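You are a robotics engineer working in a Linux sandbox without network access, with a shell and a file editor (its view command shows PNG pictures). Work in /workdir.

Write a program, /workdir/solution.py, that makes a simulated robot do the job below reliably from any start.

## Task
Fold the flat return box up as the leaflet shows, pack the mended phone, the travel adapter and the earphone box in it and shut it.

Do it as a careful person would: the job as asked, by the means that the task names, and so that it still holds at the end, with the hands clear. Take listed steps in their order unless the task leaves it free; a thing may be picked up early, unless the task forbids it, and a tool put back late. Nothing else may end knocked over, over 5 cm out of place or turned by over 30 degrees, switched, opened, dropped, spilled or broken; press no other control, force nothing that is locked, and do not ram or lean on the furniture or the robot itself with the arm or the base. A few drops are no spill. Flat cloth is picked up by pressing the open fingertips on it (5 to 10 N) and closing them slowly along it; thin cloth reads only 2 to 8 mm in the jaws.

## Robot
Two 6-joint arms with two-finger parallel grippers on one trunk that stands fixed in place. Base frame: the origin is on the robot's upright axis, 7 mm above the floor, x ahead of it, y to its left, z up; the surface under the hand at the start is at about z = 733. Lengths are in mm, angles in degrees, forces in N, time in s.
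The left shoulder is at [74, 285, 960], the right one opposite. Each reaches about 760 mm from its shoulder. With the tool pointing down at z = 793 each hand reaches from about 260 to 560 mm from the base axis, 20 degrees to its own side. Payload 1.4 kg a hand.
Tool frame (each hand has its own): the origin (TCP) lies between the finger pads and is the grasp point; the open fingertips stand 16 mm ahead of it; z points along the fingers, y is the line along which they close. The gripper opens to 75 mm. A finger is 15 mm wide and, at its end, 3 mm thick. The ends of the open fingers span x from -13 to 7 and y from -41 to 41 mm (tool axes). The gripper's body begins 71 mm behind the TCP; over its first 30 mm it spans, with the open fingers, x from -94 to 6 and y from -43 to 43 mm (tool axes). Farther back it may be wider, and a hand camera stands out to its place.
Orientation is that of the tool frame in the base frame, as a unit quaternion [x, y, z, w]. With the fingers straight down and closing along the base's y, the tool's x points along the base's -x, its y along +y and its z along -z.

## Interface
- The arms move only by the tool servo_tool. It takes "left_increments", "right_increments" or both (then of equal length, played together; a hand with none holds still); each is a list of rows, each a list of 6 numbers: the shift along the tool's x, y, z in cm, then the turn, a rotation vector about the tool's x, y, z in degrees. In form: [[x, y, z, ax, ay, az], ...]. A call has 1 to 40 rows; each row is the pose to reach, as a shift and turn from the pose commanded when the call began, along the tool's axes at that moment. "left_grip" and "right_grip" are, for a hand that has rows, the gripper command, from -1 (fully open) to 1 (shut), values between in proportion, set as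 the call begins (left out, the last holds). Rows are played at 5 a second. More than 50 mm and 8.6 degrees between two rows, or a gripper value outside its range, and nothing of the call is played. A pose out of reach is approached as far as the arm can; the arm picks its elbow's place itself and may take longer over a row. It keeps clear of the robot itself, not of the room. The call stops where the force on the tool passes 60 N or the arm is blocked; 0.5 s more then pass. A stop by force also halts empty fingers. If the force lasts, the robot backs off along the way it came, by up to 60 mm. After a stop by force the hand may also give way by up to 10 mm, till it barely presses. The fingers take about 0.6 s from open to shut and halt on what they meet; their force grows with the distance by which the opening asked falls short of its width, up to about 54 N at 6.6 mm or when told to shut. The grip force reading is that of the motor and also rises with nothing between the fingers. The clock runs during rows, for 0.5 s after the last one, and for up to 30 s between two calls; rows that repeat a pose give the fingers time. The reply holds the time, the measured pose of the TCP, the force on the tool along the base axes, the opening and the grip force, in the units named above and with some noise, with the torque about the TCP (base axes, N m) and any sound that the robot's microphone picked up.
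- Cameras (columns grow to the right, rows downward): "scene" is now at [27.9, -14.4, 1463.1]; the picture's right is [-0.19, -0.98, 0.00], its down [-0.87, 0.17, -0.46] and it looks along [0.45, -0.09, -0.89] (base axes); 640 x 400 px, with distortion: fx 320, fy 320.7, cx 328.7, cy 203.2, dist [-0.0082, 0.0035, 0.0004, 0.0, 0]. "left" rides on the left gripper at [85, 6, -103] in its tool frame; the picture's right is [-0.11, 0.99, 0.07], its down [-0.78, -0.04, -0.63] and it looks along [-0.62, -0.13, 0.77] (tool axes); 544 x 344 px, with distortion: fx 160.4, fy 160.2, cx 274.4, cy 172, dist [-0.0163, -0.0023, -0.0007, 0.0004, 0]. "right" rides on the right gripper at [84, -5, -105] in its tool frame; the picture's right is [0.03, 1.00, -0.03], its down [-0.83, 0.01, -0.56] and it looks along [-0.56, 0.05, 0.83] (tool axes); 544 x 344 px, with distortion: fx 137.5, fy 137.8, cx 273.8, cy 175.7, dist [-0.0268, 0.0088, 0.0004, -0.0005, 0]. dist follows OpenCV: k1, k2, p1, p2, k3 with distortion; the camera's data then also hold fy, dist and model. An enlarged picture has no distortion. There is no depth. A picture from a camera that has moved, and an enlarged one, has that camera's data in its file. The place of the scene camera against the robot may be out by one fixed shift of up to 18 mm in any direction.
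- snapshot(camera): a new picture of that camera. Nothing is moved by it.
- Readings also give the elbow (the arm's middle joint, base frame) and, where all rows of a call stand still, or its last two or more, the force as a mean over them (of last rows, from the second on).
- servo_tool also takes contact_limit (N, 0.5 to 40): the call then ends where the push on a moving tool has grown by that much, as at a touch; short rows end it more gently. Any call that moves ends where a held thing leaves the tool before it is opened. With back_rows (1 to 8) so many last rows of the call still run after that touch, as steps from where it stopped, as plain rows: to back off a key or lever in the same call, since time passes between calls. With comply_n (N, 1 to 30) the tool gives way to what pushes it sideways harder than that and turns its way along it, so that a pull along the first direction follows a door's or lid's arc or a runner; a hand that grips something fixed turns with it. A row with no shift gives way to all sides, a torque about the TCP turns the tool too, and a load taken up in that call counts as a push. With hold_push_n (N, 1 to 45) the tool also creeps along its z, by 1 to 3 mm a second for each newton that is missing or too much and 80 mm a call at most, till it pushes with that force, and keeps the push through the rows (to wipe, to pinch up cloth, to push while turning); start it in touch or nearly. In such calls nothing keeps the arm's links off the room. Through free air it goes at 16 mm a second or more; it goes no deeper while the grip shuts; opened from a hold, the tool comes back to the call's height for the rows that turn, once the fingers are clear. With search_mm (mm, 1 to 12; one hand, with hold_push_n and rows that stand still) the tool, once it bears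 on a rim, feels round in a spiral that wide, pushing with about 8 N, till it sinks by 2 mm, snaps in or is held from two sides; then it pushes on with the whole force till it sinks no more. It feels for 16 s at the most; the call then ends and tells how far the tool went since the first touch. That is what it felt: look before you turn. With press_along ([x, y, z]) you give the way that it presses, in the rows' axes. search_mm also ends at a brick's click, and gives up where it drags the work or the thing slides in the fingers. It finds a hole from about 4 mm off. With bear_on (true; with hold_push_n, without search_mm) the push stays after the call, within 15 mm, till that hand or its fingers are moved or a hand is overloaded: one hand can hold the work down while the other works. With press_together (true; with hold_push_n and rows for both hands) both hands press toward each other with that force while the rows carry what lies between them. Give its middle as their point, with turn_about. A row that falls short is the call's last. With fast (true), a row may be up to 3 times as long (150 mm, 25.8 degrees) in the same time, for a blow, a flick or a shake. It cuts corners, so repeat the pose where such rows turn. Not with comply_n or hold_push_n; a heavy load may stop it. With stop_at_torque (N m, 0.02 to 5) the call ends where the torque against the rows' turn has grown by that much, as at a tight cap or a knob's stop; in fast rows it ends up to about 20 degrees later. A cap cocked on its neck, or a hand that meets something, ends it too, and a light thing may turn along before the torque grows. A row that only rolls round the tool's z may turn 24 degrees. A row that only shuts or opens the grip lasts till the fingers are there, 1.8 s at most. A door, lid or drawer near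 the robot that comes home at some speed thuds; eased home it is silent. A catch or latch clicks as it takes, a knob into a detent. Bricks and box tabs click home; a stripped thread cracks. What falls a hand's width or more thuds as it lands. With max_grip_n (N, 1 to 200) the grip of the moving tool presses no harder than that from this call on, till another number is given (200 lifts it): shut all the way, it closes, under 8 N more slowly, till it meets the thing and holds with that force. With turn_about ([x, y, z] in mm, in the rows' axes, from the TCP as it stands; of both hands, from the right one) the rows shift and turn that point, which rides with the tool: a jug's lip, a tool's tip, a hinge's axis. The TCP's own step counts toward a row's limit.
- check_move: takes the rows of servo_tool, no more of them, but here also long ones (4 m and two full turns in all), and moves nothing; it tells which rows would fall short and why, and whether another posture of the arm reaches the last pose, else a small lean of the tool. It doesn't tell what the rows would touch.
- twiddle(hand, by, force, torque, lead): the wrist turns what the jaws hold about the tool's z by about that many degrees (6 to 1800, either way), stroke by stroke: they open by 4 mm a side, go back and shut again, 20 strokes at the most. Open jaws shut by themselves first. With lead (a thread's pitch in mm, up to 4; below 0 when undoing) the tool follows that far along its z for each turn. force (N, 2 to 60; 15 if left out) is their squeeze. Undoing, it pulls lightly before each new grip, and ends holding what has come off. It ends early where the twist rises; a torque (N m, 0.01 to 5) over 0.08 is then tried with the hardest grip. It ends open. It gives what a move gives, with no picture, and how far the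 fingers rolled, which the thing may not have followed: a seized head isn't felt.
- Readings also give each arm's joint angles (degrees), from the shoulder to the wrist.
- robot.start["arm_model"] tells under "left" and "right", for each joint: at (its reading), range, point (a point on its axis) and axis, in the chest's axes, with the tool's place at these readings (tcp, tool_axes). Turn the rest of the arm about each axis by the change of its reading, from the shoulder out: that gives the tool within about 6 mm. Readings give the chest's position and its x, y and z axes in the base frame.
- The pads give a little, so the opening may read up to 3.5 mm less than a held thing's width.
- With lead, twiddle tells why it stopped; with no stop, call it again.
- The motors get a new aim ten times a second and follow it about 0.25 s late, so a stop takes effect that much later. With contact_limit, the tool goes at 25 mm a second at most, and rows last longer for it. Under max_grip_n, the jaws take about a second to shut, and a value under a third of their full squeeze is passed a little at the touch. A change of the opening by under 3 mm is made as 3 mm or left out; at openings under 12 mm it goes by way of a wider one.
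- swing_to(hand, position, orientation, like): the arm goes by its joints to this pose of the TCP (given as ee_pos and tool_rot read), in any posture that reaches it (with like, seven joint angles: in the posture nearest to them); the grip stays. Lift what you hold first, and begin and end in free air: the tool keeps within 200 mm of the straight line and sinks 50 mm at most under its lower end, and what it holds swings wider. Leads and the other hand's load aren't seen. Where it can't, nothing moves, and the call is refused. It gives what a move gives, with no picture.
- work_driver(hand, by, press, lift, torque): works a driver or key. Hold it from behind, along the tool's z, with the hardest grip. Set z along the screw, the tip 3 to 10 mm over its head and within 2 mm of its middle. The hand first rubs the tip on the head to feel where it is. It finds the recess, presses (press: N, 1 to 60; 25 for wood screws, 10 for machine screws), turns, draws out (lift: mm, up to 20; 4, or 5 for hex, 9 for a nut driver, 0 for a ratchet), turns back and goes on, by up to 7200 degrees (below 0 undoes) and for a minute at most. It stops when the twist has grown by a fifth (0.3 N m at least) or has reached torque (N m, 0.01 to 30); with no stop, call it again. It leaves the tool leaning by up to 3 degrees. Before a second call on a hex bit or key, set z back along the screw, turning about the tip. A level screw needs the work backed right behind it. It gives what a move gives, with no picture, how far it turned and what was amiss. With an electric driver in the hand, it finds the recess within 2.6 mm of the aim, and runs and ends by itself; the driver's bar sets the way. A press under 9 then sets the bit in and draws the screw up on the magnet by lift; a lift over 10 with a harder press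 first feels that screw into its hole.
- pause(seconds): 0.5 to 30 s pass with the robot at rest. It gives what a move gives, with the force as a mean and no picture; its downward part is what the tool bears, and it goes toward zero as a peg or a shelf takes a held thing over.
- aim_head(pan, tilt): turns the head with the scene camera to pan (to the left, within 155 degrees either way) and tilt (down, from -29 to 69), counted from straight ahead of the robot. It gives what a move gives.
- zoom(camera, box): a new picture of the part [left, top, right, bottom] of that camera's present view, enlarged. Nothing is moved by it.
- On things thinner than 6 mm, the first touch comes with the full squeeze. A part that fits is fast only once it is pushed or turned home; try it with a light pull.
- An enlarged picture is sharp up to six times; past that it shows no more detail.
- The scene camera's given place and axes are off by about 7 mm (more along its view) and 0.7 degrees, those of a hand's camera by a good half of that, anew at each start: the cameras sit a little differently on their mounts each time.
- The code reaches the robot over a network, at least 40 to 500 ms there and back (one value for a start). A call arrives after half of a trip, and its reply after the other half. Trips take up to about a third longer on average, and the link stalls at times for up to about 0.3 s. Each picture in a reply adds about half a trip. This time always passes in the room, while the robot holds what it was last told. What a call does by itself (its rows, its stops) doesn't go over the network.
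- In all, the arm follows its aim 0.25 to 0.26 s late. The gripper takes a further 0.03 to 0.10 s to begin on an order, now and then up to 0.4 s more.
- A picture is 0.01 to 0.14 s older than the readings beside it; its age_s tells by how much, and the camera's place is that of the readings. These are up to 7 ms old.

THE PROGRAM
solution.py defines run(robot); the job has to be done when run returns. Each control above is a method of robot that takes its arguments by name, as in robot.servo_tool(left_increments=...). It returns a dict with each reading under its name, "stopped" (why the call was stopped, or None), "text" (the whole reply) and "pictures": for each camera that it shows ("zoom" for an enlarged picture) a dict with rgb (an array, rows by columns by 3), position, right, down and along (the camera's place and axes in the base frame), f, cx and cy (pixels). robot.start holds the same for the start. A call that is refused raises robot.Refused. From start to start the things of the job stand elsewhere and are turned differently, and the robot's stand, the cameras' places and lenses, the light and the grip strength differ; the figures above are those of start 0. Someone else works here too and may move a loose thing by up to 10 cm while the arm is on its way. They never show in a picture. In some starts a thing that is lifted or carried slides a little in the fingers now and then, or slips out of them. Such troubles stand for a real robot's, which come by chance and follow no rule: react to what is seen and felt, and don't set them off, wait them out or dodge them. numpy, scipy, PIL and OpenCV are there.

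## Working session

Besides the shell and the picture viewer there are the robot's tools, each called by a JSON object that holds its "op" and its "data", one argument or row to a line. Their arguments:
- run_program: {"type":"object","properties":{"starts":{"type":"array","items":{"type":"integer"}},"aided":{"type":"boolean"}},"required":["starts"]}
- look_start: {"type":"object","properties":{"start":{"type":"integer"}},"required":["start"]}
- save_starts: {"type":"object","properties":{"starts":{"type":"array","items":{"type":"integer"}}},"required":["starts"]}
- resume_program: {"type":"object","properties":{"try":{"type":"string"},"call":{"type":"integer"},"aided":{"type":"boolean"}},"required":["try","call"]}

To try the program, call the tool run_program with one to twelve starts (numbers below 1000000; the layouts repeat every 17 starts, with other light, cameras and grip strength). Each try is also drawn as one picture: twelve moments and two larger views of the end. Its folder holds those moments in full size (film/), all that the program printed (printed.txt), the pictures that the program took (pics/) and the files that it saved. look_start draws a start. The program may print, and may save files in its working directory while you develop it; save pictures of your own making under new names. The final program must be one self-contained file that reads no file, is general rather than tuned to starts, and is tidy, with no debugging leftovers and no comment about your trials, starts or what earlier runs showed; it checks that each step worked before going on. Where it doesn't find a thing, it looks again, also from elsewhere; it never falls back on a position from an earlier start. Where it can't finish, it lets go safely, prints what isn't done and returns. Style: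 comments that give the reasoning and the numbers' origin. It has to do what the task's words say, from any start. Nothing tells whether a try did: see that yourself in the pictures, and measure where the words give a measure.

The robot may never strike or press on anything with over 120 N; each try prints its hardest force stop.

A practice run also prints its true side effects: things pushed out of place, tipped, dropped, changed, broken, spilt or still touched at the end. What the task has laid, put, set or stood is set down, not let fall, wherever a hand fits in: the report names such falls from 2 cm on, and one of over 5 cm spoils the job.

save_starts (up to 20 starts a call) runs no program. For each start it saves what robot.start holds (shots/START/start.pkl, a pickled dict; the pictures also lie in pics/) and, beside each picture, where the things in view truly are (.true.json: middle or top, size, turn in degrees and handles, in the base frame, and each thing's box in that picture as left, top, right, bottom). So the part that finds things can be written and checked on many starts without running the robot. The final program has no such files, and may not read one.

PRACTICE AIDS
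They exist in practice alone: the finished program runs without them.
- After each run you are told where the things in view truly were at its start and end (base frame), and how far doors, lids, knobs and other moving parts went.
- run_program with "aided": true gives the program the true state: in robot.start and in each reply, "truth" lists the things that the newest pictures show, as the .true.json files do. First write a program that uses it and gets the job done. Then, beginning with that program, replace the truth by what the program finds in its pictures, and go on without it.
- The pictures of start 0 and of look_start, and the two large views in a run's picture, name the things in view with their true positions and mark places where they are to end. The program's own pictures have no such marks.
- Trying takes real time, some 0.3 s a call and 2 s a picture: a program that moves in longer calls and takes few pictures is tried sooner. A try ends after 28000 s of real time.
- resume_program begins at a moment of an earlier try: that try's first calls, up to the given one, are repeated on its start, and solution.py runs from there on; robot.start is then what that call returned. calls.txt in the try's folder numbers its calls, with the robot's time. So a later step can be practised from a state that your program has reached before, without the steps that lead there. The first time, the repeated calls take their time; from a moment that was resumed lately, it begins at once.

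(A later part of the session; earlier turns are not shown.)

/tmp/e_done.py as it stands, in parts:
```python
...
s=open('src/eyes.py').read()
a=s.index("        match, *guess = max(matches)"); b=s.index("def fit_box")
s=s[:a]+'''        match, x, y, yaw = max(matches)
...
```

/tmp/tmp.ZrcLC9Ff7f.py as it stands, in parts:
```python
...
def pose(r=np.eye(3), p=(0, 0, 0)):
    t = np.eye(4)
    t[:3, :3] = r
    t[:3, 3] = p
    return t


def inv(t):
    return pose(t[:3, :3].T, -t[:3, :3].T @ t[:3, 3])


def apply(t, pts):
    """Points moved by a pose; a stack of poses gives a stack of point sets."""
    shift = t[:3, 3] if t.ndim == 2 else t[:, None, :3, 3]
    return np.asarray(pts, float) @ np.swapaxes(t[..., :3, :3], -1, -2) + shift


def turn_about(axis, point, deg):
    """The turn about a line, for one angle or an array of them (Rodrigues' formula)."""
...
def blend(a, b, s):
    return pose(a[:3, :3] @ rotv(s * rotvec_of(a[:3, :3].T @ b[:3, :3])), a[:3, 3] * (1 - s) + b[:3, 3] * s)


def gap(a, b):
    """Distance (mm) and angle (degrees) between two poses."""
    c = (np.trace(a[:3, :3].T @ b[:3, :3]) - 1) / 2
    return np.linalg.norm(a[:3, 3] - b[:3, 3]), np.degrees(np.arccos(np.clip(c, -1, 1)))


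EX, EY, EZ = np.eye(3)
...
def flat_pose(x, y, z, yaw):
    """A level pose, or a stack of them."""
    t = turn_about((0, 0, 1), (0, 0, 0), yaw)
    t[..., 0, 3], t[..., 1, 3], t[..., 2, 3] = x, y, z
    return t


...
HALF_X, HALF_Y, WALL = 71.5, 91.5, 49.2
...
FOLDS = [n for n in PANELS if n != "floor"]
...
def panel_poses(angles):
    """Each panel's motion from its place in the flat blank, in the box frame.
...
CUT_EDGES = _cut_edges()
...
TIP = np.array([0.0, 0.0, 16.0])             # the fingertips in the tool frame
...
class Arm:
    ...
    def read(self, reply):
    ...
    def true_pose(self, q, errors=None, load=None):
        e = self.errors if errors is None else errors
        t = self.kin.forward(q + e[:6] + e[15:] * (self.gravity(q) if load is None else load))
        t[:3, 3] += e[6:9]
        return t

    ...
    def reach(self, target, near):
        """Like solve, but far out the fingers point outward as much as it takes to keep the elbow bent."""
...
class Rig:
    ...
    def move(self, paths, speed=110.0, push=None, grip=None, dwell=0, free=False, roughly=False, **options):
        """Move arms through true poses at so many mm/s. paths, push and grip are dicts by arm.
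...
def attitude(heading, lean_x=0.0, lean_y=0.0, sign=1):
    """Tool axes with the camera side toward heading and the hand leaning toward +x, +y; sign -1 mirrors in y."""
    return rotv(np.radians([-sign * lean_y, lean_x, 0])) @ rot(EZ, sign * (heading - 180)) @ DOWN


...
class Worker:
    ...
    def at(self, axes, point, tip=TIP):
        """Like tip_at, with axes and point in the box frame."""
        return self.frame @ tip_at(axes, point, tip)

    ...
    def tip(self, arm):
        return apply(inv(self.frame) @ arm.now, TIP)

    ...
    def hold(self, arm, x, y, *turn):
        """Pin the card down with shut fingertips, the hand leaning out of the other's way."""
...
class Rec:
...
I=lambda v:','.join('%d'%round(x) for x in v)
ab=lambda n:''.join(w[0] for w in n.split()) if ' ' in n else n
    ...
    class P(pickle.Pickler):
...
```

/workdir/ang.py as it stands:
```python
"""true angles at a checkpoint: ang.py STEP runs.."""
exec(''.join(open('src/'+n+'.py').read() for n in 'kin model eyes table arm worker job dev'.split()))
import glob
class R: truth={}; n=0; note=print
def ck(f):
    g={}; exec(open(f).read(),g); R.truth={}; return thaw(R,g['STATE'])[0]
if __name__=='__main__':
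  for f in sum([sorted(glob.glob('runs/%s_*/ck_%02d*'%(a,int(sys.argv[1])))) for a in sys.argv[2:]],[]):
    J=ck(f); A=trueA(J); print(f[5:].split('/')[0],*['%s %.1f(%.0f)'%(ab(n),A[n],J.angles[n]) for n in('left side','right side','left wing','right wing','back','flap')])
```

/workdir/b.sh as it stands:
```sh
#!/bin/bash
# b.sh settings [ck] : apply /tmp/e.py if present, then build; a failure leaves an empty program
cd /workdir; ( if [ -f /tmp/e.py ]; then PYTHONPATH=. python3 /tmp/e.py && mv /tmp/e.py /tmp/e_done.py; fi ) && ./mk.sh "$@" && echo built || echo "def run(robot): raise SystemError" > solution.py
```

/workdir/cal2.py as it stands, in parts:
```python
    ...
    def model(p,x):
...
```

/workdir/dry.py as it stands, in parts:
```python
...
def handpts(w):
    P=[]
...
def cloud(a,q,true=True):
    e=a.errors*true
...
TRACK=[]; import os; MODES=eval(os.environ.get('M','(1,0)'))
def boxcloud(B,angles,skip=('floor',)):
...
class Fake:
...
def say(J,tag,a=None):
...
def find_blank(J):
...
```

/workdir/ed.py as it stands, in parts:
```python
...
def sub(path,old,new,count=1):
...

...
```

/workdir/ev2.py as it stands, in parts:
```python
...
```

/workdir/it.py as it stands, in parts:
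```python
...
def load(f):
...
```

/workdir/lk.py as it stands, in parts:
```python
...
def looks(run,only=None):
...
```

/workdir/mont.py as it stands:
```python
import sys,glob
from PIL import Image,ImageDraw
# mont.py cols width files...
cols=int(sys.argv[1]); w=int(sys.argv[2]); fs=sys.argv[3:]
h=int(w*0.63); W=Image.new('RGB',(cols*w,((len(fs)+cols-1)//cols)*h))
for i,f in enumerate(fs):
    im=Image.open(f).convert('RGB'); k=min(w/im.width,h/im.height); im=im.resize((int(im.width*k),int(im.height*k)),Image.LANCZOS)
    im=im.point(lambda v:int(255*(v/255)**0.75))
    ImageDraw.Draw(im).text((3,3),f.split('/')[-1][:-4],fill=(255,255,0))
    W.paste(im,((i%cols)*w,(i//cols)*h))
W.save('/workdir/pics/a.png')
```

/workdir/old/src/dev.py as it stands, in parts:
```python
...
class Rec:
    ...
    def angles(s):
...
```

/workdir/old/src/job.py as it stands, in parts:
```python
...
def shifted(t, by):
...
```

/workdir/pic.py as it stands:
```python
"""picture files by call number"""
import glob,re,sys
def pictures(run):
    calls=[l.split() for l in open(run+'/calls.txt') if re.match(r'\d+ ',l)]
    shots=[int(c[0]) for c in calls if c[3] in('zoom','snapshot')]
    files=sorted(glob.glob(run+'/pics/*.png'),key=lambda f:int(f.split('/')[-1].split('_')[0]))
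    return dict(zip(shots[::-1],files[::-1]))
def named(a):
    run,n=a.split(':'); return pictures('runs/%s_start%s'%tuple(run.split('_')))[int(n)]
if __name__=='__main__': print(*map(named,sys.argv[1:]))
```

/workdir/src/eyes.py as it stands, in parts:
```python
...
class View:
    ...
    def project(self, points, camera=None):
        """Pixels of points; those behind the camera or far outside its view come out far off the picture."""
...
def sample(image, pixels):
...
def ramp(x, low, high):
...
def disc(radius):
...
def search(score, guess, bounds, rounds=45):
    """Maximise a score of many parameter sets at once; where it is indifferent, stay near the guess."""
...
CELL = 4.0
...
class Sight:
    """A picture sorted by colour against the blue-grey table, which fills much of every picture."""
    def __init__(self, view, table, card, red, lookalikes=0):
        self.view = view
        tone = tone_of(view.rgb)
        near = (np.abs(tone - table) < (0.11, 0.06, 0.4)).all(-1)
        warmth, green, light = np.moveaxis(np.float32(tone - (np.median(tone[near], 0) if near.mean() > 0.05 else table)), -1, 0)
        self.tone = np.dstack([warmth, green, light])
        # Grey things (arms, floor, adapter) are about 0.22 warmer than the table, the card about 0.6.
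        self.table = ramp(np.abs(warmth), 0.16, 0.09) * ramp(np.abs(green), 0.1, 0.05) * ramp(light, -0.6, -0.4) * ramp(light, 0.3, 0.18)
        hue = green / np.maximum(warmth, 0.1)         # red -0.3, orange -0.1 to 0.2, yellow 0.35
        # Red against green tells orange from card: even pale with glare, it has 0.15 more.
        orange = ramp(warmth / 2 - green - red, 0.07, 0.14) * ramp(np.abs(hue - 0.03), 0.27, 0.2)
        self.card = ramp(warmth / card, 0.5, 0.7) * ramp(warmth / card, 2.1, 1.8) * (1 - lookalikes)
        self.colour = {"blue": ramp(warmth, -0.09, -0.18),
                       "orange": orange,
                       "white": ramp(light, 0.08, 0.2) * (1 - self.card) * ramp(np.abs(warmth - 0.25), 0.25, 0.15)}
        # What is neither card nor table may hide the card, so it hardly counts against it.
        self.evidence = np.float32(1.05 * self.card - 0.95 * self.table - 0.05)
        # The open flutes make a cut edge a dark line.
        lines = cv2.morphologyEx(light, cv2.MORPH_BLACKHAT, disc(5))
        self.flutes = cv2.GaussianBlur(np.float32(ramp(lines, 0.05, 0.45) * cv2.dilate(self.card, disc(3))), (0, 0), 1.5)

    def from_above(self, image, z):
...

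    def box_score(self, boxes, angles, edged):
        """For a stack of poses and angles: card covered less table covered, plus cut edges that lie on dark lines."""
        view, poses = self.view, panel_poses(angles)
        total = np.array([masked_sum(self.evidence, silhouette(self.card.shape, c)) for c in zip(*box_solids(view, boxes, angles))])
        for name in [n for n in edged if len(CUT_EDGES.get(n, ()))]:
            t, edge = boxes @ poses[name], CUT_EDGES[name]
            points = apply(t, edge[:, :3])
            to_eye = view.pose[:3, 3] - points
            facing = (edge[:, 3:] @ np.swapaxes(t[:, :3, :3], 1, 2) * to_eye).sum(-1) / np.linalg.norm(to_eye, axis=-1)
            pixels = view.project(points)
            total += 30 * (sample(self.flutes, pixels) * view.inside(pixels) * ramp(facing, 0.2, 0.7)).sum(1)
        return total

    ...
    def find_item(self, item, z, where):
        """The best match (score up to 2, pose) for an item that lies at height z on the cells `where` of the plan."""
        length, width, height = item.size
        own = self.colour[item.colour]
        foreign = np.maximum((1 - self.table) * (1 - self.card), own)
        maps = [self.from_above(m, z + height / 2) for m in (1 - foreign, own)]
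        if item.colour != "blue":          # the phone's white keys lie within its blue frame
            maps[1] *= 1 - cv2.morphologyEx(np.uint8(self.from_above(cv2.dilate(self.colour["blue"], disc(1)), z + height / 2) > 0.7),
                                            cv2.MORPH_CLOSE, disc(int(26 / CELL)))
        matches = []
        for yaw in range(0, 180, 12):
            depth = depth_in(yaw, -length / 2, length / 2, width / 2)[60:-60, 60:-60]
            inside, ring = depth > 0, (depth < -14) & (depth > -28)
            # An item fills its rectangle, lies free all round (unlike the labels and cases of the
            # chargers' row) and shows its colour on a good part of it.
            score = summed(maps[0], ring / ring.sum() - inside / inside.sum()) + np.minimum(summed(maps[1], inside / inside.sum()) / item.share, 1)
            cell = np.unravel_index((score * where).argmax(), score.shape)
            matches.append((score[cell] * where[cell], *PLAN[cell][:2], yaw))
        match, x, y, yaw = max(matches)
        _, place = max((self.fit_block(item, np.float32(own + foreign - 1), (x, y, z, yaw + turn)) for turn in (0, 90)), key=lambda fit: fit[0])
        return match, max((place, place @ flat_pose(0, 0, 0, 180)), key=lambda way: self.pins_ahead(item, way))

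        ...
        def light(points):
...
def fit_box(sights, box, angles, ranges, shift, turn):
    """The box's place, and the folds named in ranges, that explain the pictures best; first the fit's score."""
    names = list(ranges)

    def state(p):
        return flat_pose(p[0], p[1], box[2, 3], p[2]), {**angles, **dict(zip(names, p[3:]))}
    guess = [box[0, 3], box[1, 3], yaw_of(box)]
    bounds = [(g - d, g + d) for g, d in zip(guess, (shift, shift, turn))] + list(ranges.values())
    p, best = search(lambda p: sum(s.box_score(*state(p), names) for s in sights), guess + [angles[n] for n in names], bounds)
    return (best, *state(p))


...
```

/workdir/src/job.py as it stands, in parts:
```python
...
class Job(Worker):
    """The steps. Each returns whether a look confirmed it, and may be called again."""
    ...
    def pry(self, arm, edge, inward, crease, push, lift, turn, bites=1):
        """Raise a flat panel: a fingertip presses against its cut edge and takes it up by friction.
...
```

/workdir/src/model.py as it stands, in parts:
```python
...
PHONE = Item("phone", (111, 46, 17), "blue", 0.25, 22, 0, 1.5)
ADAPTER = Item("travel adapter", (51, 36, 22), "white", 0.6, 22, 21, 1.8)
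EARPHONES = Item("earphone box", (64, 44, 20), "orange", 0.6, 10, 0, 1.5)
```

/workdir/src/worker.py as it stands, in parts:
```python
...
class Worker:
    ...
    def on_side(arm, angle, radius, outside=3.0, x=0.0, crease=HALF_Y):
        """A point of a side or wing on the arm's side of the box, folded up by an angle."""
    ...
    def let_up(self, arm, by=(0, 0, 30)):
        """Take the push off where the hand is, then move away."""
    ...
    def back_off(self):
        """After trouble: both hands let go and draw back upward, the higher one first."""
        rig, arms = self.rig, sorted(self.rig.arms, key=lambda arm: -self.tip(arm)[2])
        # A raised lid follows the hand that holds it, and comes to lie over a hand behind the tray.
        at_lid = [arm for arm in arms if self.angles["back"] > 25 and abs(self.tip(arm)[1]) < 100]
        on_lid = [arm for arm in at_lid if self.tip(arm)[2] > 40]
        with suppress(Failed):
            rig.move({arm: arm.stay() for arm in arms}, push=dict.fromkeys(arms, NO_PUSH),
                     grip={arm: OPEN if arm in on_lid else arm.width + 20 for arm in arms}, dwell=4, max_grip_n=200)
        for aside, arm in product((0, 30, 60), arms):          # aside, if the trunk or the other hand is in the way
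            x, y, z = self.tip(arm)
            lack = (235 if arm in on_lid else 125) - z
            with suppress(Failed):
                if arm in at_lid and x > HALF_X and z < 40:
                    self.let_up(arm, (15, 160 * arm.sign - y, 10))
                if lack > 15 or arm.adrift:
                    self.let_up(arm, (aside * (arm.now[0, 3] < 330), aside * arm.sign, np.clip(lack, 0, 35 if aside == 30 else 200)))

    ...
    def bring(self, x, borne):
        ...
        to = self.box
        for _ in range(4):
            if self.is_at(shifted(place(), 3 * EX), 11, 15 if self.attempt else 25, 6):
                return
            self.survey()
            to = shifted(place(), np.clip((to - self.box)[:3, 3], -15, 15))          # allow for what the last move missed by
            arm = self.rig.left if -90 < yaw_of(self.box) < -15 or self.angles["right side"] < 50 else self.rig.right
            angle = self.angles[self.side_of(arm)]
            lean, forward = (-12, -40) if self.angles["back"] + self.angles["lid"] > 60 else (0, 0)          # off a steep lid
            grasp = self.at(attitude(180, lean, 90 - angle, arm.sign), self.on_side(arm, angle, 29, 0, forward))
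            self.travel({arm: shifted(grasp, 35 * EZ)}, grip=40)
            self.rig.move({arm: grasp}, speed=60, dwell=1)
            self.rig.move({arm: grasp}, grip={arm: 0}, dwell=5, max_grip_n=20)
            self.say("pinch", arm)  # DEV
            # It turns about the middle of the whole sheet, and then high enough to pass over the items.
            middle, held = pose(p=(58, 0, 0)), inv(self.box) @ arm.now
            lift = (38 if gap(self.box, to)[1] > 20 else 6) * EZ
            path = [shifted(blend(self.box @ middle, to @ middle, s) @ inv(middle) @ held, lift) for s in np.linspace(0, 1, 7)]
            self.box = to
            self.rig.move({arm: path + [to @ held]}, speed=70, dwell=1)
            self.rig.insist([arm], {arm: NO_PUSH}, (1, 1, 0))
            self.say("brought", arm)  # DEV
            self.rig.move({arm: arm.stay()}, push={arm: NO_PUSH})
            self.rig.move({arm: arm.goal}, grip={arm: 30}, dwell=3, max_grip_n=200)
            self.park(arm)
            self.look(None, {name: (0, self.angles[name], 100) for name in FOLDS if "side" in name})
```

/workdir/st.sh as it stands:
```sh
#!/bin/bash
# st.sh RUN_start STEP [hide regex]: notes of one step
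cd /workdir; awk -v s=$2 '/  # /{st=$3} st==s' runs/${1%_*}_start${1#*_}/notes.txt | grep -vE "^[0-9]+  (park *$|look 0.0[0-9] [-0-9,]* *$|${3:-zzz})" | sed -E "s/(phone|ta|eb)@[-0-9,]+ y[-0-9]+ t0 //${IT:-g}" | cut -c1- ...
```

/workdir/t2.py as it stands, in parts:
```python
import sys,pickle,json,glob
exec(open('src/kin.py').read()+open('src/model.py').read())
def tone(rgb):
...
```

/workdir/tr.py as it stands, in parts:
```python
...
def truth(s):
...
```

```bash
cd /workdir && cat > /tmp/e.py <<'EOF'
from ed import *
sub('src/model.py','(51, 36, 22), "white", 0.6, 22, 21,','(49, 36, 22), "white", 0.6, 22, 17,')
sub('src/eyes.py','''        # Red against green tells orange from card: even pale with glare, it has 0.15 more.
        orange = ramp(warmth / 2 - green - red, 0.07, 0.14) * ramp(np.abs(hue - 0.03), 0.27, 0.2)
        self.card = ramp(warmth / card, 0.5, 0.7) * ramp(warmth / card, 2.1, 1.8) * (1 - lookalikes)
''','''        self.card = ramp(warmth / card, 0.5, 0.7) * ramp(warmth / card, 2.1, 1.8) * (1 - lookalikes)
        # Orange has 0.2 more red against green than card. Glare halves that, but makes it lighter than any card.
        glare = ramp(light - np.percentile(np.r_[0, light[self.card > 0.9]], 90), 0.1, 0.25)
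        orange = ramp(warmth / 2 - green - red + 0.07 * glare, 0.07, 0.14) * ramp(np.abs(hue - 0.03), 0.27, 0.2)
''')
sub('src/eyes.py','''        own = self.colour[item.colour]
        foreign = np.maximum((1 - self.table) * (1 - self.card), own)
        maps = [self.from_above(m, z + height / 2) for m in (1 - foreign, own)]
        if item.colour != "blue":          # the phone's white keys lie within its blue frame
            maps[1] *= 1 - cv2.morphologyEx(np.uint8(self.from_above(cv2.dilate(self.colour["blue"], disc(1)), z + height / 2) > 0.7),
                                            cv2.MORPH_CLOSE, disc(int(26 / CELL)))
''','''        own = self.colour[item.colour]
        foreign = np.maximum((1 - self.table) * (1 - self.card) * (1 - self.colour["blue"]) * (1 - self.colour["orange"]), own)
        maps = [self.from_above(m, z + height / 2) for m in (1 - foreign, own)]
        if item.colour != "blue":          # the phone's white and red keys lie within its blue frame
            maps[1] *= 1 - cv2.morphologyEx(np.uint8(self.from_above(cv2.dilate(self.colour["blue"], disc(1)), z + height / 2) > 0.7),
                                            cv2.MORPH_CLOSE, disc(int(26 / CELL)))
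''')
EOF
./b.sh ""; python3 ev2.py;  python3 ev.py "kind!='in box' or abs(c[1]-box[1,3])<100" | head -9; ./st.sh 103_53 7 | head -30; IT=9 ./st.sh 103_61 3 | head -24
```

```text
built
eb absent [0.67 0.67 0.7  0.75]
eb present [1.69 1.73 1.73 1.78]
phone present [1.72 1.72 1.72 1.77]
ta absent [0.6  0.6  0.61 0.69]
ta present [1.74 1.74 1.78 1.79]
eb closer 3 min match 1.91 mean 0,-1,0 rms [1.7 1.3 0.4] max 2,2,1 flips 0 t 0.9
eb hand 9 min match 1.59 mean -1,-1,0 rms [3.5 2.2 0.6] max 6,4,1 flips 0 t 0.7
eb in box 11 min match 1.69 mean 0,-1,0 rms [0.5 1.7 0.6] max 1,2,1 flips 0 t 0.8
phone closer 5 min match 1.87 mean 0,0,0 rms [1.5 1.1 0.4] max 2,2,1 flips 0 t 0.8
phone hand 13 min match 1.72 mean 2,0,0 rms [5.  1.4 0.5] max 9,3,1 flips 0 t 0.6
phone in box 12 min match 1.80 mean 0,0,0 rms [0.4 0.6 0.4] max 1,1,1 flips 0 t 0.8
ta closer 8 min match 1.90 mean 1,0,0 rms [1.  1.9 0.5] max 2,4,1 flips 0 t 0.8
ta hand 16 min match 1.72 mean -1,0,0 rms [2.1 1.8 1.1] max 4,3,2 flips 1 t 0.6
ta in box 12 min match 1.78 mean 0,0,0 rms [0.7 1.5 1.2] max 1,2,3 flips 0 t 0.8
153  # 7 front_up 438,-47,-1
159  pinch r -2,-92,27 F -1,-1,1 w3 
160  brought r -5,-92,28 F 4,0,8 w3 rs=88 BOX -5,1,0 
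164  park BOX -5,1,0 
165  look 0.01 1,-1,0 ls 91/91 rs 88/88
168  hold r 17,46,-9 F 3,-4,28 rs=91 BOX 0,5,0 
172 STOP stopped in row 3 (right hand): the arm was blocked (hand on something outside); the commanded pose is now the measured one []
172 AT front_up:1186 pry:1270 move:786 play:754
179  park BOX 12,2,0 
180  look 0.01 -1,-1,0 front 0/1 top 3/1 inner 2/0
181 AGAIN front_up a move was cut short: stopped in row 3 (right hand): the arm was blocked (hand on something outside); the commanded pose is now the
184  look 0.01 -1,-1,0 front 0/1 top 2/1 inner 2/0
187  hold r 9,49,-11 F 4,-3,27 BOX 2,3,0 
191 STOP stopped in row 3 (right hand): the arm was blocked (hand on something outside); the commanded pose is now the measured one []
191 AT front_up:1186 pry:1270 move:786 play:754
198  park BOX 10,3,-1 
199  look 0.01 -1,-1,-1 front 0/0 top 1/1 inner 4/1
200 AGAIN front_up a move was cut short: stopped in row 3 (right hand): the arm was blocked (hand on something outside); the commanded pose is now the
204  pinch r -1,-91,30 F 3,2,0 w2 rs=83 
205  brought r -1,-90,27 F 0,-1,4 w3 BOX 0,4,1 
209  park BOX 0,4,1 
210  look 0.01 0,-1,0 ls 91/91 rs 83/84
213  look 0.01 -1,0,-1 front 0/0 top 1/1 inner 3/1
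216  hold r 14,41,-5 F 3,-4,26 rs=91 
220 STOP stopped in row 3 (right hand): the arm was blocked (hand on something outside); the commanded pose is now the measured one []
220 AT front_up:1186 pry:1270 move:786 play:754
227  park BOX 9,-1,-2 
228  look 0.08 -1,-1,0 front 0/0 top 2/1 inner 3/1
229 AGAIN front_up a move was cut short: stopped in row 3 (right hand): the arm was blocked (hand on something outside); the commanded pose is now the
229 GAVE UP 7 rolling the front wall over
106  # 3 ear_in 435,-9,-178
112  pinch r -2,-90,27 F 2,1,1 w2 
115  brought r 2,93,29 F -1,4,7 w2 ls=93 BOX 2,3,0 ta@198,-215,10 y50 t0 eb@228,-240,10 y-130 t0 
119  park ls=91 BOX 2,3,0 
120  look 0.01 0,-1,0 ls 92/91 rs 89/90
124  pinch l 3,90,28 F 0,0,0 w2 ls=94 
125  brought l 2,89,28 F 0,0,0 w2 lid=2 
129  park ls=91 BOX -5,-3,0 
130  look 0.06 1,0,0 ls 91/91 rs 89/89
133  hold l -33,31,-6 F 2,3,27 BOX 1,-3,0 
136  ear r -41,-71,33 F -2,-2,0 rs=84 rfe=153 
138  ear free 7 r -109,-90,15 F 0,1,-1 rfe=89 
140  look 0.10 0,0,1 rs 82/82 rfe 87/89
```

```bash
cd /workdir && python3 - <<'EOF'
import sys; sys.argv=['x']
import dry
from ang import *
J=ck(glob.glob('runs/103_start53/ck_07*')[0]); L=pickle.load(open('runs/103_start53/log.pkl','rb')); K=pickle.load(open('runs/103_start53/looks.pkl','rb'))
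for n,k,rep,i in L:
    if 166<=i<=172 and n=='servo_tool':
        J.box=[l['box'] for l in K if l['n']<=i][-1]; a=J.rig.right; a.read(rep); T=inv(J.box)@a.now; P=dry.handpts(a.width); H=apply(T,P)
        B=dry.boxcloud(np.eye(4),J.angles); d=dry.cKDTree(B).query(H)[0]; far=P[:,2]<-30
        print(i,I(J.box[:2,3]),'tip',I(J.tip(a)),'z',np.round(T[:3,2],2),'q',I(a.q),'F',I(a.force),'low',I(H[far][H[far][:,2].argmin()]),'box %.0f'%d[far].min(),I(P[far][d[far].argmin()]))
EOF
ls runs/103_start53/film | head -20; python3 mont.py 2 600 $(python3 pic.py 103_53:169 103_53:188)
```

```text
166 539,-32 tip 22,45,27 z [ 0.03  0.75 -0.66] q 22,75,41,38,46,-14 F 0,0,1 low -37,-103,39 box 5 104,0,-105
167 539,-32 tip 23,48,6 z [ 0.02  0.76 -0.64] q 22,78,40,36,45,-14 F -3,-3,5 low -35,-101,16 box 2 75,-6,-119
168 539,-32 tip 17,46,-9 z [ 0.01  0.74 -0.68] q 22,79,40,36,47,-15 F 3,-4,28 low -42,-102,8 box 2 88,16,-122
170 541,-28 tip 15,43,-9 z [ 0.01  0.73 -0.68] q 22,79,40,36,47,-15 F 2,-3,27 low -43,-106,7 box 1 104,16,-105
171 541,-28 tip 15,43,-9 z [ 0.01  0.73 -0.68] q 22,79,40,36,47,-15 F 3,-3,28 low -43,-106,8 box 1 104,16,-105
172 541,-28 tip 15,40,0 z [ 0.01  0.73 -0.68] q 22,77,42,37,47,-15 F -4,-1,3 low -43,-108,16 box 2 73,-16,-105
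00_0s.png
01_26s.png
02_65s.png
03_84s.png
04_115s.png
05_178s.png
06_229s.png
07_335s.png
08_423s.png
09_504s.png
10_644s.png
11_656s.png
```

```bash
cd /workdir && cat mont.py
```

```text
import sys,glob
from PIL import Image,ImageDraw
# mont.py cols width files...
cols=int(sys.argv[1]); w=int(sys.argv[2]); fs=sys.argv[3:]
h=int(w*0.63); W=Image.new('RGB',(cols*w,((len(fs)+cols-1)//cols)*h))
for i,f in enumerate(fs):
    im=Image.open(f).convert('RGB'); k=min(w/im.width,h/im.height); im=im.resize((int(im.width*k),int(im.height*k)),Image.LANCZOS)
    im=im.point(lambda v:int(255*(v/255)**0.75))
    ImageDraw.Draw(im).text((3,3),f.split('/')[-1][:-4],fill=(255,255,0))
    W.paste(im,((i%cols)*w,(i//cols)*h))
W.save('/workdir/pics/a.png')
```

```bash
cd /workdir && cat > pin.py <<'EOF'
import sys; sys.argv=['x']
import dry; from dry import *
res={}
places=[(450,-10),(450,-45),(480,20),(515,-10),(548,-30),(548,10)]
cands=list(product((-25,0,20),(-48,-35),(125,140,155,170),(0,7,14),(22,27,32,38)))
for X,Y in places:
    JOB.clear(); J=Job(Fake(0)); J.find_blank(); J.box=flat_pose(X,Y,J.box[2,3],0); J.angles.update({n:88 for n in FOLDS if 'side' in n or 'ear' in n})
    dry.STEP=7; dry.LIM=-99; dry.MODES=(); l,r=J.rig.arms; J.hold(r,18,-5,125,5,28); TRACK.clear(); J.pry(l,(-176,54),(1,0),"front",11,3,(86,0,20),bites=2)
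    LT=cKDTree(np.vstack([np.vstack(cloud(l,t[1][0])) for t in TRACK[::2]])); B=cKDTree(boxcloud(J.box,J.angles))
    for c in cands:
        T=J.at(attitude(*c[2:],-1),(c[0],-c[1],0)); q=r.reach(T,r.q_goal)
        if q is None: res.setdefault(c,[]).append((-9,-9,99)); continue
        P=np.vstack(cloud(r,q)); F=P[np.linalg.norm(P-apply(T,TIP),axis=1)>65]
        res.setdefault(c,[]).append((min(B.query(F,distance_upper_bound=50)[0].min(),50),min(50,LT.query(P,distance_upper_bound=50)[0].min()),gap(T,r.true_pose(q))[1]))
f=lambda c:print(c,*[I(v) for v in res[c]],sep=' | ')
f((20,-48,140,14,38))
for c in sorted(res,key=lambda c:-min(min(v[0]+15,v[1]) for v in res[c]))[:10]: f(c)
EOF
python3 pin.py
```

```text
(20, -48, 140, 14, 38) | 3,50,4 | 5,43,1 | 2,50,15 | 1,50,21 | 1,50,28 | 1,50,31
(-25, -35, 155, 0, 38) | 24,41,0 | 24,38,0 | 23,43,0 | 24,37,0 | 24,33,0 | 19,44,4
(-25, -35, 155, 7, 38) | 17,49,0 | 17,46,0 | 17,50,0 | 19,45,1 | 14,43,9 | 14,50,12
(0, -35, 170, 0, 27) | 14,39,0 | 14,39,0 | 14,39,0 | 16,32,4 | 17,30,10 | 17,42,15
(-25, -35, 155, 7, 32) | 13,40,0 | 13,37,0 | 13,38,0 | 20,33,4 | 22,31,10 | 19,41,13
(-25, -35, 170, 7, 27) | 11,32,0 | 11,32,0 | 12,34,1 | 13,30,6 | 16,29,12 | 16,34,16
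(-25, -35, 170, 0, 32) | 12,26,0 | 12,26,0 | 12,26,0 | 12,26,0 | 14,27,3 | 14,30,6
(-25, -48, 155, 0, 38) | 19,32,0 | 19,31,0 | 19,33,0 | 19,28,0 | 21,25,1 | 18,35,4
(0, -48, 170, 0, 32) | 9,41,0 | 9,38,0 | 9,40,0 | 14,34,4 | 17,32,10 | 9,43,13
(0, -35, 170, 0, 32) | 9,46,0 | 9,46,0 | 9,46,0 | 9,43,3 | 9,40,9 | 9,49,12
(-25, -48, 170, 0, 38) | 14,26,0 | 14,26,0 | 14,26,0 | 14,26,0 | 15,27,1 | 8,30,6
```

```bash
cd /workdir && cat > /tmp/e.py <<'EOF'
from ed import *
sub('src/job.py','(20, -48, 140, 14, 38)','(-25, -35, 155, 3, 38)')
sub('src/worker.py','''            lean, forward = (-12, -40) if self.angles["back"] + self.angles["lid"] > 60 else (0, 0)          # off a steep lid
''','''            turning = gap(self.box, to)[1] > 20
            lean, forward = (-12, -40) if self.angles["back"] + self.angles["lid"] > 60 else (0, 45 * turning)          # off a steep lid
''')
sub('src/worker.py','''            # It turns about the middle of the whole sheet, and then high enough to pass over the items.
            middle, held = pose(p=(58, 0, 0)), inv(self.box) @ arm.now
            lift = (38 if gap(self.box, to)[1] > 20 else 6) * EZ
            path = [shifted(blend(self.box @ middle, to @ middle, s) @ inv(middle) @ held, lift) for s in np.linspace(0, 1, 7)]
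            self.box = to
''','''            # It turns about the middle of the whole sheet, and then high enough to pass over the items. The hand rolls
            # outward by as much as the floor sags in the side's crease.
            middle, held = pose(p=(58, 0, 0)), inv(self.box) @ arm.now
            side = np.sign(held[1, 3])
            lifted = shifted(turn_about(EX, (0, side * HALF_Y, 0), -18 * side * turning) @ held, (50 if turning else 6) * EZ)
            path = [blend(self.box @ middle, to @ middle, s) @ inv(middle) @ lifted for s in np.linspace(0, 1, 7)]
            self.box = to
            if FINE:  # DEV
                for p in path: self.rig.move({arm: p}, speed=70); self.say("z " + I([self.robot.truth[n]["centre"][2] - self.box[2, 3] + self.W[2, 3] for n in ("box", "lid flap", "inner wall", "left lid wing", "right lid wing")]), arm)  # DEV
                path = path[-1:]  # DEV
''')
sub('src/worker.py','self.on_side(arm, angle, 29, 0, forward)','self.on_side(arm, angle, 29, 0, forward * self.facing)')
EOF
f=$(ls runs/103_start61/ck_03*); echo $f; ./b.sh "TRIES=1; FINE=True; LAST=3" $f; python3 dry.py "[3,7]" 10 2
```

```text
runs/103_start61/ck_03_106.txt
built
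layout 10Traceback (most recent call last):
  File "/workdir/dry.py", line 98, in <module>
    if STEP in which: f(*a)
                      ~^^^^
  File "<string>", line 1203, in ear_in
  File "<string>", line 1142, in bring
KeyError: 'box'
```

{"op": "resume_program", "data": {
  "try": "runs/103_start61",
  "call": 106,
  "aided": true
}}

```text
start 61: the program ran to its end; ended at 357 s after 49 calls; force stops 0; side effects: none; picture: runs/109_start61/film.png
truly, at the start (base frame, mm): flat return box middle [434.0, -66.0, 748.0], turned 84.0 degrees; mended phone middle [362.0, 169.0, 755.0], turned 157.0 degrees; flat return box inside top [432.0, -66.0, 750.0], turned 84.0 degrees; travel adapter middle [319.0, -244.0, 757.0], turned -5.0 degrees; earphone box middle [388.0, -363.0, 757.0], turned 171.0 degrees; flat return box right lid wing middle [257.0, 60.0, 748.0], turned to 0.0 degrees (shut 90.0, open 0.0); flat return box right back ear middle [352.0, 60.0, 748.0], turned to 0.0 degrees (shut 90.0, open 0.0); flat return box lid middle [248.0, -45.0, 748.0], turned to -0.0 degrees (shut 90.0, open 0.0); flat return box back wall middle [338.0, -55.0, 748.0], turned to -0.0 degrees (shut 90.0, open 0.0); flat return box lid flap middle [162.0, -36.0, 748.0], turned to -0.0 degrees (shut 90.0, open 0.0); flat return box right side middle [447.0, 50.0, 748.0], turned to 0.0 degrees (shut 90.0, open 0.0); flat return box left back ear middle [326.0, -171.0, 748.0], turned to 0.0 degrees (shut 90.0, open 0.0); flat return box left lid wing middle [233.0, -150.0, 748.0], turned to 0.0 degrees (shut 90.0, open 0.0); narrow blue plug middle [418.0, 206.0, 750.0], turned -115.0 degrees; flat return box left side middle [421.0, -181.0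, 748.0], turned to 0.0 degrees (shut 90.0, open 0.0); blue charging lead middle [318.0, 275.0, 749.0]
truly, at the end (base frame, mm): flat return box middle [423.0, -19.0, 748.0], turned -89.0 degrees; mended phone middle [362.0, 169.0, 755.0], turned 157.0 degrees; flat return box inside top [425.0, -19.0, 750.0], turned -89.0 degrees; travel adapter middle [324.0, -248.0, 757.0], turned -7.0 degrees; earphone box middle [388.0, -363.0, 757.0], turned 171.0 degrees; blue charging lead middle [318.0, 275.0, 749.0]; green charging lead middle [324.0, 472.0, 749.0]; narrow green plug middle [391.0, 408.0, 750.0], turned -139.0 degrees; wide blue plug middle [417.0, 337.0, 751.0], turned -63.0 degrees; wide green plug middle [440.0, 447.0, 751.0], turned -110.0 degrees; narrow blue plug middle [418.0, 206.0, 750.0], turned -115.0 degrees; flat return box left front ear middle [330.0, 90.0, 773.0], turned to -40.8 degrees (shut 90.0, open 0.0); flat return box right front ear middle [355.0, -86.0, 777.0], turned to 87.9 degrees (shut 90.0, open 0.0); flat return box right side middle [425.0, -114.0, 773.0], turned to 81.9 degrees (shut 90.0, open 0.0); charger switch middle [585.0, 470.0, 809.0], slid to 0.0 (shut 0.0, open 14.0); flat return box left side middle [421.0, 73.0, 773.0], turned to 90.7 degrees (shut 90.0, open 0.0)
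truly, parts that move: flat return box right lid wing turns from 90 (shut) to 0 (open) degrees: 0 at the start, 0 to 1.4 on the way, 1.4 at the end; flat return box right back ear turns from 90 (shut) to 0 (open) degrees: 0 at the start, -75.9 to 0 on the way, -37.3 at the end; flat return box lid turns from 90 (shut) to 0 (open) degrees: -0 at the start, -0.2 to 4.7 on the way, 0.1 at the end; flat return box back wall turns from 90 (shut) to 0 (open) degrees: -0 at the start, -1 to 6 on the way, -0 at the end; flat return box lid flap turns from 90 (shut) to 0 (open) degrees: -0 at the start, -0 to -0 on the way, -0 at the end; flat return box right side turns from 90 (shut) to 0 (open) degrees: 0 at the start, 0 to 160.2 on the way, 81.9 at the end; flat return box left back ear turns from 90 (shut) to 0 (open) degrees: 0 at the start, -76.8 to 0 on the way, -40.9 at the end; flat return box left lid wing turns from 90 (shut) to 0 (open) degrees: 0 at the start, 0 to 0 on the way, 0 at the end
```

```bash
cd /workdir && IT=9 ./st.sh 109_61 3 | sed -E 's/BOX [-0-9,]+//'
```

```text
106  # 3 ear_in 435,-9,-178
112  pinch r -47,-90,28 F 0,0,1 w2 
113  z 30,2,2,48,2 r 28,-76,73 F 1,2,0 w2 back=-13 ls=63 rock=12  
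114  z 32,2,2,50,2 r 58,-32,75 F -1,-3,-1 w2  
115  z 36,2,2,34,2 r 76,1,71 F 1,2,0 w2 back=-9 ls=67 rock=9  
116  z 50,2,2,40,2 r 81,38,77 F -3,-4,0 w2 lid=5 ls=76 rock=14  ta@271,4,-20 y109 t0 
117  z 54,2,84,32,2 r 76,69,74 F -1,-3,0 w2 ls=91  
118  z 36,2,84,42,2 r 63,90,77 F 0,2,-1 w2 lid=1 ls=89 rock=11  
119  z 28,2,84,56,2 r 44,100,76 F -1,-4,-1 w2 back=-13 ls=85  
120  brought r 47,89,31 F 0,3,0 w2 back=-0 ls=93 rock=0 
124  park ls=91 rfe=-34  
125  look 0.02 -1,0,1 ls 92/91 rs 89/90
129  pinch l 50,90,31 F -4,0,0 w2 ls=97  
130  z 28,2,14,60,2 l 103,-11,73 F -1,0,-1 w2 back=-10 ls=74 rock=9  
131  z 30,2,26,58,2 l 101,14,80 F -4,1,0 w2 back=-14 ls=66 rock=13  
132  z 32,2,26,54,2 l 92,35,80 F 3,-2,-1 w2  
133  z 30,2,26,48,2 l 78,56,76 F 2,-2,1 w2  
134  z 32,2,26,50,2 l 68,73,76 F 3,0,0 w2  
135  z 32,2,26,50,2 l 58,89,75 F 2,-1,0 w2  
136  z 32,2,26,50,2 l 46,101,75 F 2,-1,0 w2 back=-12  
137  brought l 49,90,31 F -2,1,0 w2 back=0 ls=95 rbe=-37 rock=1  
141  park ls=91 
142  look 0.03 0,0,1 ls 92/91 rs 89/90
145  hold l -30,32,-6 F 2,4,27  
148  ear r -42,-70,33 F -2,-1,1 rs=85 rfe=151 
150  ear free 5 r -109,-89,15 F 0,0,0 rs=82 rfe=88 
152  look 0.01 0,1,1 rs 81/82 rfe 85/88
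154  park  
155  end  
```

```bash
cd /workdir && ./st.sh 103_53 6 "hold|pinch|brought"; ./st.sh 103_57 5 "hold|pinch|brought"; ./st.sh 103_61 6 "hold|pinch|brought"; cat > /tmp/e.py <<'EOF'
from ed import *
sub('src/worker.py','-18 * side * turning','-27 * side * turning')
EOF
./b.sh ""; python3 dry.py "[3,7]" 10 2
```

```text
135  # 6 ear_in 438,-50,0
137  ear l 52,67,34 F 3,-2,2 ls=89 lbe=153 
139  ear free 8 l 107,92,16 F 0,0,0 ls=85 lbe=90 
141  upright l 1,90,31 F -2,6,2 ls=92 
144 LOOK! 0.02 0,2,0 ls 99/91 lbe 1/90
144 AGAIN ear_in it did not hold
146  ear l 46,61,24 F 2,-1,0 ls=83 lbe=152 
148  ear free 14 l 108,88,18 F 2,-1,0 lbe=91 
150  upright l 2,88,32 F -2,5,2 ls=92 
153  look 0.02 1,1,0 ls 98/91 lbe 87/91
123  # 5 ear_in 433,-16,-2
130  ear l -42,69,32 F -2,1,1 ls=85 lfe=150 
132  ear free 6 l -112,90,15 F 1,-2,0 ls=82 lfe=88 
134 LOOK! 0.05 0,-1,1 ls 81/82 lfe 43/88
134 AGAIN ear_in it did not hold
136  ear l -36,74,37 F -2,1,0 lfe=157 
138  ear free 9 l -112,94,14 F 1,-1,-1 lfe=93 
140  look 0.05 1,-1,1 ls 81/82 lfe 95/93
160  # 6 ear_in 425,-32,0
162  ear l 53,66,34 F 2,-1,0 ls=89 lbe=145 
164  ear free 6 l 106,91,17 F 0,0,1 lid=-0 ls=86 lbe=84 
166  upright l 2,91,32 F -3,6,3 ls=92 
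169 LOOK! 0.01 0,1,0 ls 99/92 lbe 1/84
169 AGAIN ear_in it did not hold
171  ear l 49,61,26 F 2,-1,0 ls=84 lbe=150 
173  ear free 11 l 107,88,17 F 2,0,-1 ls=82 lbe=89 
175  upright l 2,89,32 F -2,5,1 ls=92 
178 LOOK! 0.01 0,1,0 ls 99/92 lbe 1/89
178 AGAIN ear_in it did not hold
180  ear l 47,61,26 F 1,-2,-1 ls=84 lbe=151 
182  ear free 12 l 106,88,15 F 1,-1,-1 ls=82 lbe=90 
184  upright l 3,89,30 F -1,4,2 ls=92 
187  look 0.01 -1,1,0 ls 99/92 lbe 87/90
built
layout 10
layout 2
```

```bash
cd /workdir && head -12 lk.py; python3 mont.py 4 450 $(python3 pic.py 103_61:167 103_61:168 103_57:133 103_57:134); python3 - <<'EOF'
import pickle
for r,n in(('103_start61',(168,169)),('103_start53',(143,144))):
  for l in pickle.load(open(f'/workdir/runs/{r}/looks.pkl','rb')):
    if l['n'] in n: print(l['n'],{k:round(l['angles'][k]) for k in l['folds']},{k:(round(l['angles'][k]),round(v)) for k,v in l['A'].items() if abs(l['angles'][k]-v)>6})
EOF
grep -E "^16[89] " runs/103_start61/notes.txt
```

```text
"""re-run looks offline: looks(run) yields (record, sights)"""
from t3 import *
def looks(run,only=None):
    from pic import pictures
    P=pictures(run)
    for r in pickle.load(open(run+'/looks.pkl','rb')):
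        if only and r['n'] not in only: continue
        S=[]
        for k,(given,pose_) in enumerate(r['views']):
            f=P[r['n']] if k==0 else P[max(n for n in P if n<r['n'] and 'zoom' not in P[n])]
            v=load(f); v.pose=pose_; name=f[:-4].split('_')[-1]
            S.append(Sight(v,*r['pal']['scene' if name=='zoom' else name]))
169 {'left side': 99, 'left back ear': 1} {'left side': (99, 92), 'left back ear': (1, 84)}
144 {'left side': 99, 'left back ear': 1} {'left side': (99, 91), 'left back ear': (1, 90)}
169 LOOK! 0.01 0,1,0 ls 99/92 lbe 1/84
169 AGAIN ear_in it did not holdTraceback (most recent call last):
  File "/workdir/pic.py", line 10, in <module>
    if __name__=='__main__': print(*map(named,sys.argv[1:]))
                             ~~~~~^^^^^^^^^^^^^^^^^^^^^^^^^^
  File "/workdir/pic.py", line 9, in named
    run,n=a.split(':'); return pictures('runs/%s_start%s'%tuple(run.split('_')))[int(n)]
                               ~~~~~~~~~~~~~~~~~~~~~~~~~~~~~~~~~~~~~~~~~~~~~~~~~^^^^^^^^
KeyError: 167
Traceback (most recent call last):
AttributeError: '_idat' object has no attribute 'fileno'

During handling of the above exception, another exception occurred:

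Traceback (most recent call last):
  File "/workdir/mont.py", line 11, in <module>
    W.save('/workdir/pics/a.png')
    ~~~~~~^^^^^^^^^^^^^^^^^^^^^^^
ValueError: cannot write empty image
```

View /workdir/pics/a.png

```bash
cd /workdir && python3 mont.py 3 520 $(python3 pic.py 103_61:168 103_61:169 103_57:134); grep -E "^16[6-9] " runs/103_start61/calls.txt | cut -c1-70
```

```text
166 424.7 s servo_tool
167 426.4 s servo_tool
168 426.5 s snapshot
169 426.6 s zoom
```

View /workdir/pics/a.png

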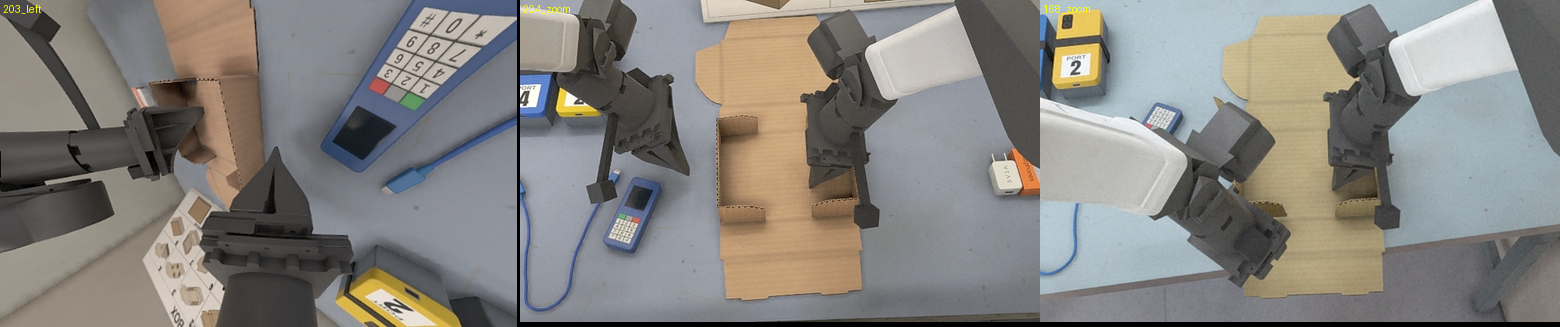

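```bash
cd /workdir && cat > lk3.py <<'EOF'
"""lk3.py 'filter on folds' runs.. : refit stored looks with the present source"""
from it import *
from multiprocessing import Pool
cv2.setNumThreads(1)
def one(a):
    run,r=a; P=pictures(run); S=[]
    for k,(given,p) in enumerate(r['views']):
        f=P[r['n']] if k==0 else P[max(n for n in P if n<r['n'] and 'zoom' not in P[n])]; v=load(f); v.pose=p; name=f[:-4].split('_')[-1]
        S.append(Sight(v,*r['pal']['scene' if name=='zoom' else name]))
    _,box,A=fit_box(S,r['box0'],r['guess'],{n:f[::2] for n,f in r['folds'].items()},20,8)
    return [(ab(n),run[5:].replace('start','')+':%d'%r['n'],A[n],r['angles'][n],r['A'][n]) for n in r['folds'] if n in r['A']]
W=[(run,r) for a in sys.argv[2:] for run in sorted(glob.glob(f'runs/{a}_*')) for r in pickle.load(open(run+'/looks.pkl','rb')) if r['folds'] and gap(r['box0'],r['box'])[0]<18 and eval(sys.argv[1],dict(f=' '.join(r['folds'])))]
E=sum(Pool(2).map(one,W),[])
for n in sorted({e[0] for e in E}):
    a=np.array([e[2:] for e in E if e[0]==n]); d=np.abs(a[:,:2]-a[:,2:]); print(n,len(a),'new/old >10:',*(d>10).sum(0),'med',*np.round(np.median(d,0),1),*['%s %.0f/%.0f'%(e[1],e[2],e[4]) for e in E if e[0]==n and abs(e[2]-e[4])>12][:4])
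EOF
cat > /tmp/e.py <<'EOF'
from ed import *
sub('src/eyes.py','''    def box_score(self, boxes, angles, edged):''','''    def unexplained(self, box, angles, edged):
        """The dark lines, less those of panels that are known to lie flat on the table: a raised edge may line up with them."""
        known = np.zeros_like(self.flutes)
        for name, t in panel_poses(angles).items():
            if name not in edged and np.allclose(t, np.eye(4)):
                for point in self.view.project(apply(box, CUT_EDGES[name][:, :3])):
                    cv2.circle(known, np.int32(np.clip(point, -99, 3000)).tolist(), 4, 0.7, -1)
        return self.flutes * (1 - known)

    def box_score(self, boxes, angles, edged, flutes):''')
sub('src/eyes.py','sample(self.flutes, pixels)','sample(flutes, pixels)')
sub('src/eyes.py','''    p, best = search(lambda p: sum(s.box_score(*state(p), names) for s in sights), guess + [angles[n] for n in names], bounds)''','''    flutes = {s: s.unexplained(box, angles, names) for s in sights}
    p, best = search(lambda p: sum(s.box_score(*state(p), names, flutes[s]) for s in sights), guess + [angles[n] for n in names], bounds)''')
EOF
./b.sh ""; timeout 560 python3 lk3.py "'ear' in f" 101 103
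```

```text
built
lbe 31 new/old >10: 0 4 med 1.2 1.2
lfe 28 new/old >10: 0 1 med 1.6 1.7
ls 45 new/old >10: 0 0 med 1.4 1.4
rbe 27 new/old >10: 1 0 med 1.0 1.0 103_58:123 71/86
rfe 27 new/old >10: 0 0 med 0.8 0.7
rs 40 new/old >10: 0 0 med 0.6 0.6
```

```bash
cd /workdir && cat > /tmp/e.py <<'EOF'
from ed import *
sub('src/worker.py','''                if arm in at_lid and x > HALF_X and z < 40:
                    self.let_up(arm, (15, 160 * arm.sign - y, 10))
''','''                if arm in at_lid and (arm in on_lid or x > HALF_X) and arm.sign * y < 130:
                    self.let_up(arm, (15, 160 * arm.sign - y, 25))
''')
sub('src/worker.py','''        # A raised lid follows the hand that holds it, and comes to lie over a hand behind the tray.''','''        # Hands at the lid or behind the tray leave sideways: rising, they would drag the box along by its lid.''')
sub('src/worker.py','''            lack = (235 if arm in on_lid else 125) - z
''','''            lack = (190 if arm in on_lid else 125) - z
''')
sub('src/worker.py','on_lid = [arm for arm in at_lid if self.tip(arm)[2] > 40]','on_lid = [arm for arm in at_lid if self.tip(arm)[2] > 58]')
EOF
./b.sh ""; python3 dry.py "list(range(17))" 3 | cut -c1-100 | grep -v box
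```

```text
built
layout 3
  4 ear wrists 16
  4 ear free 0 wrists 16
  5 ear wrists 15
  16 stop plate 13
  16 astride plate 14
  16 swing plate 14
```

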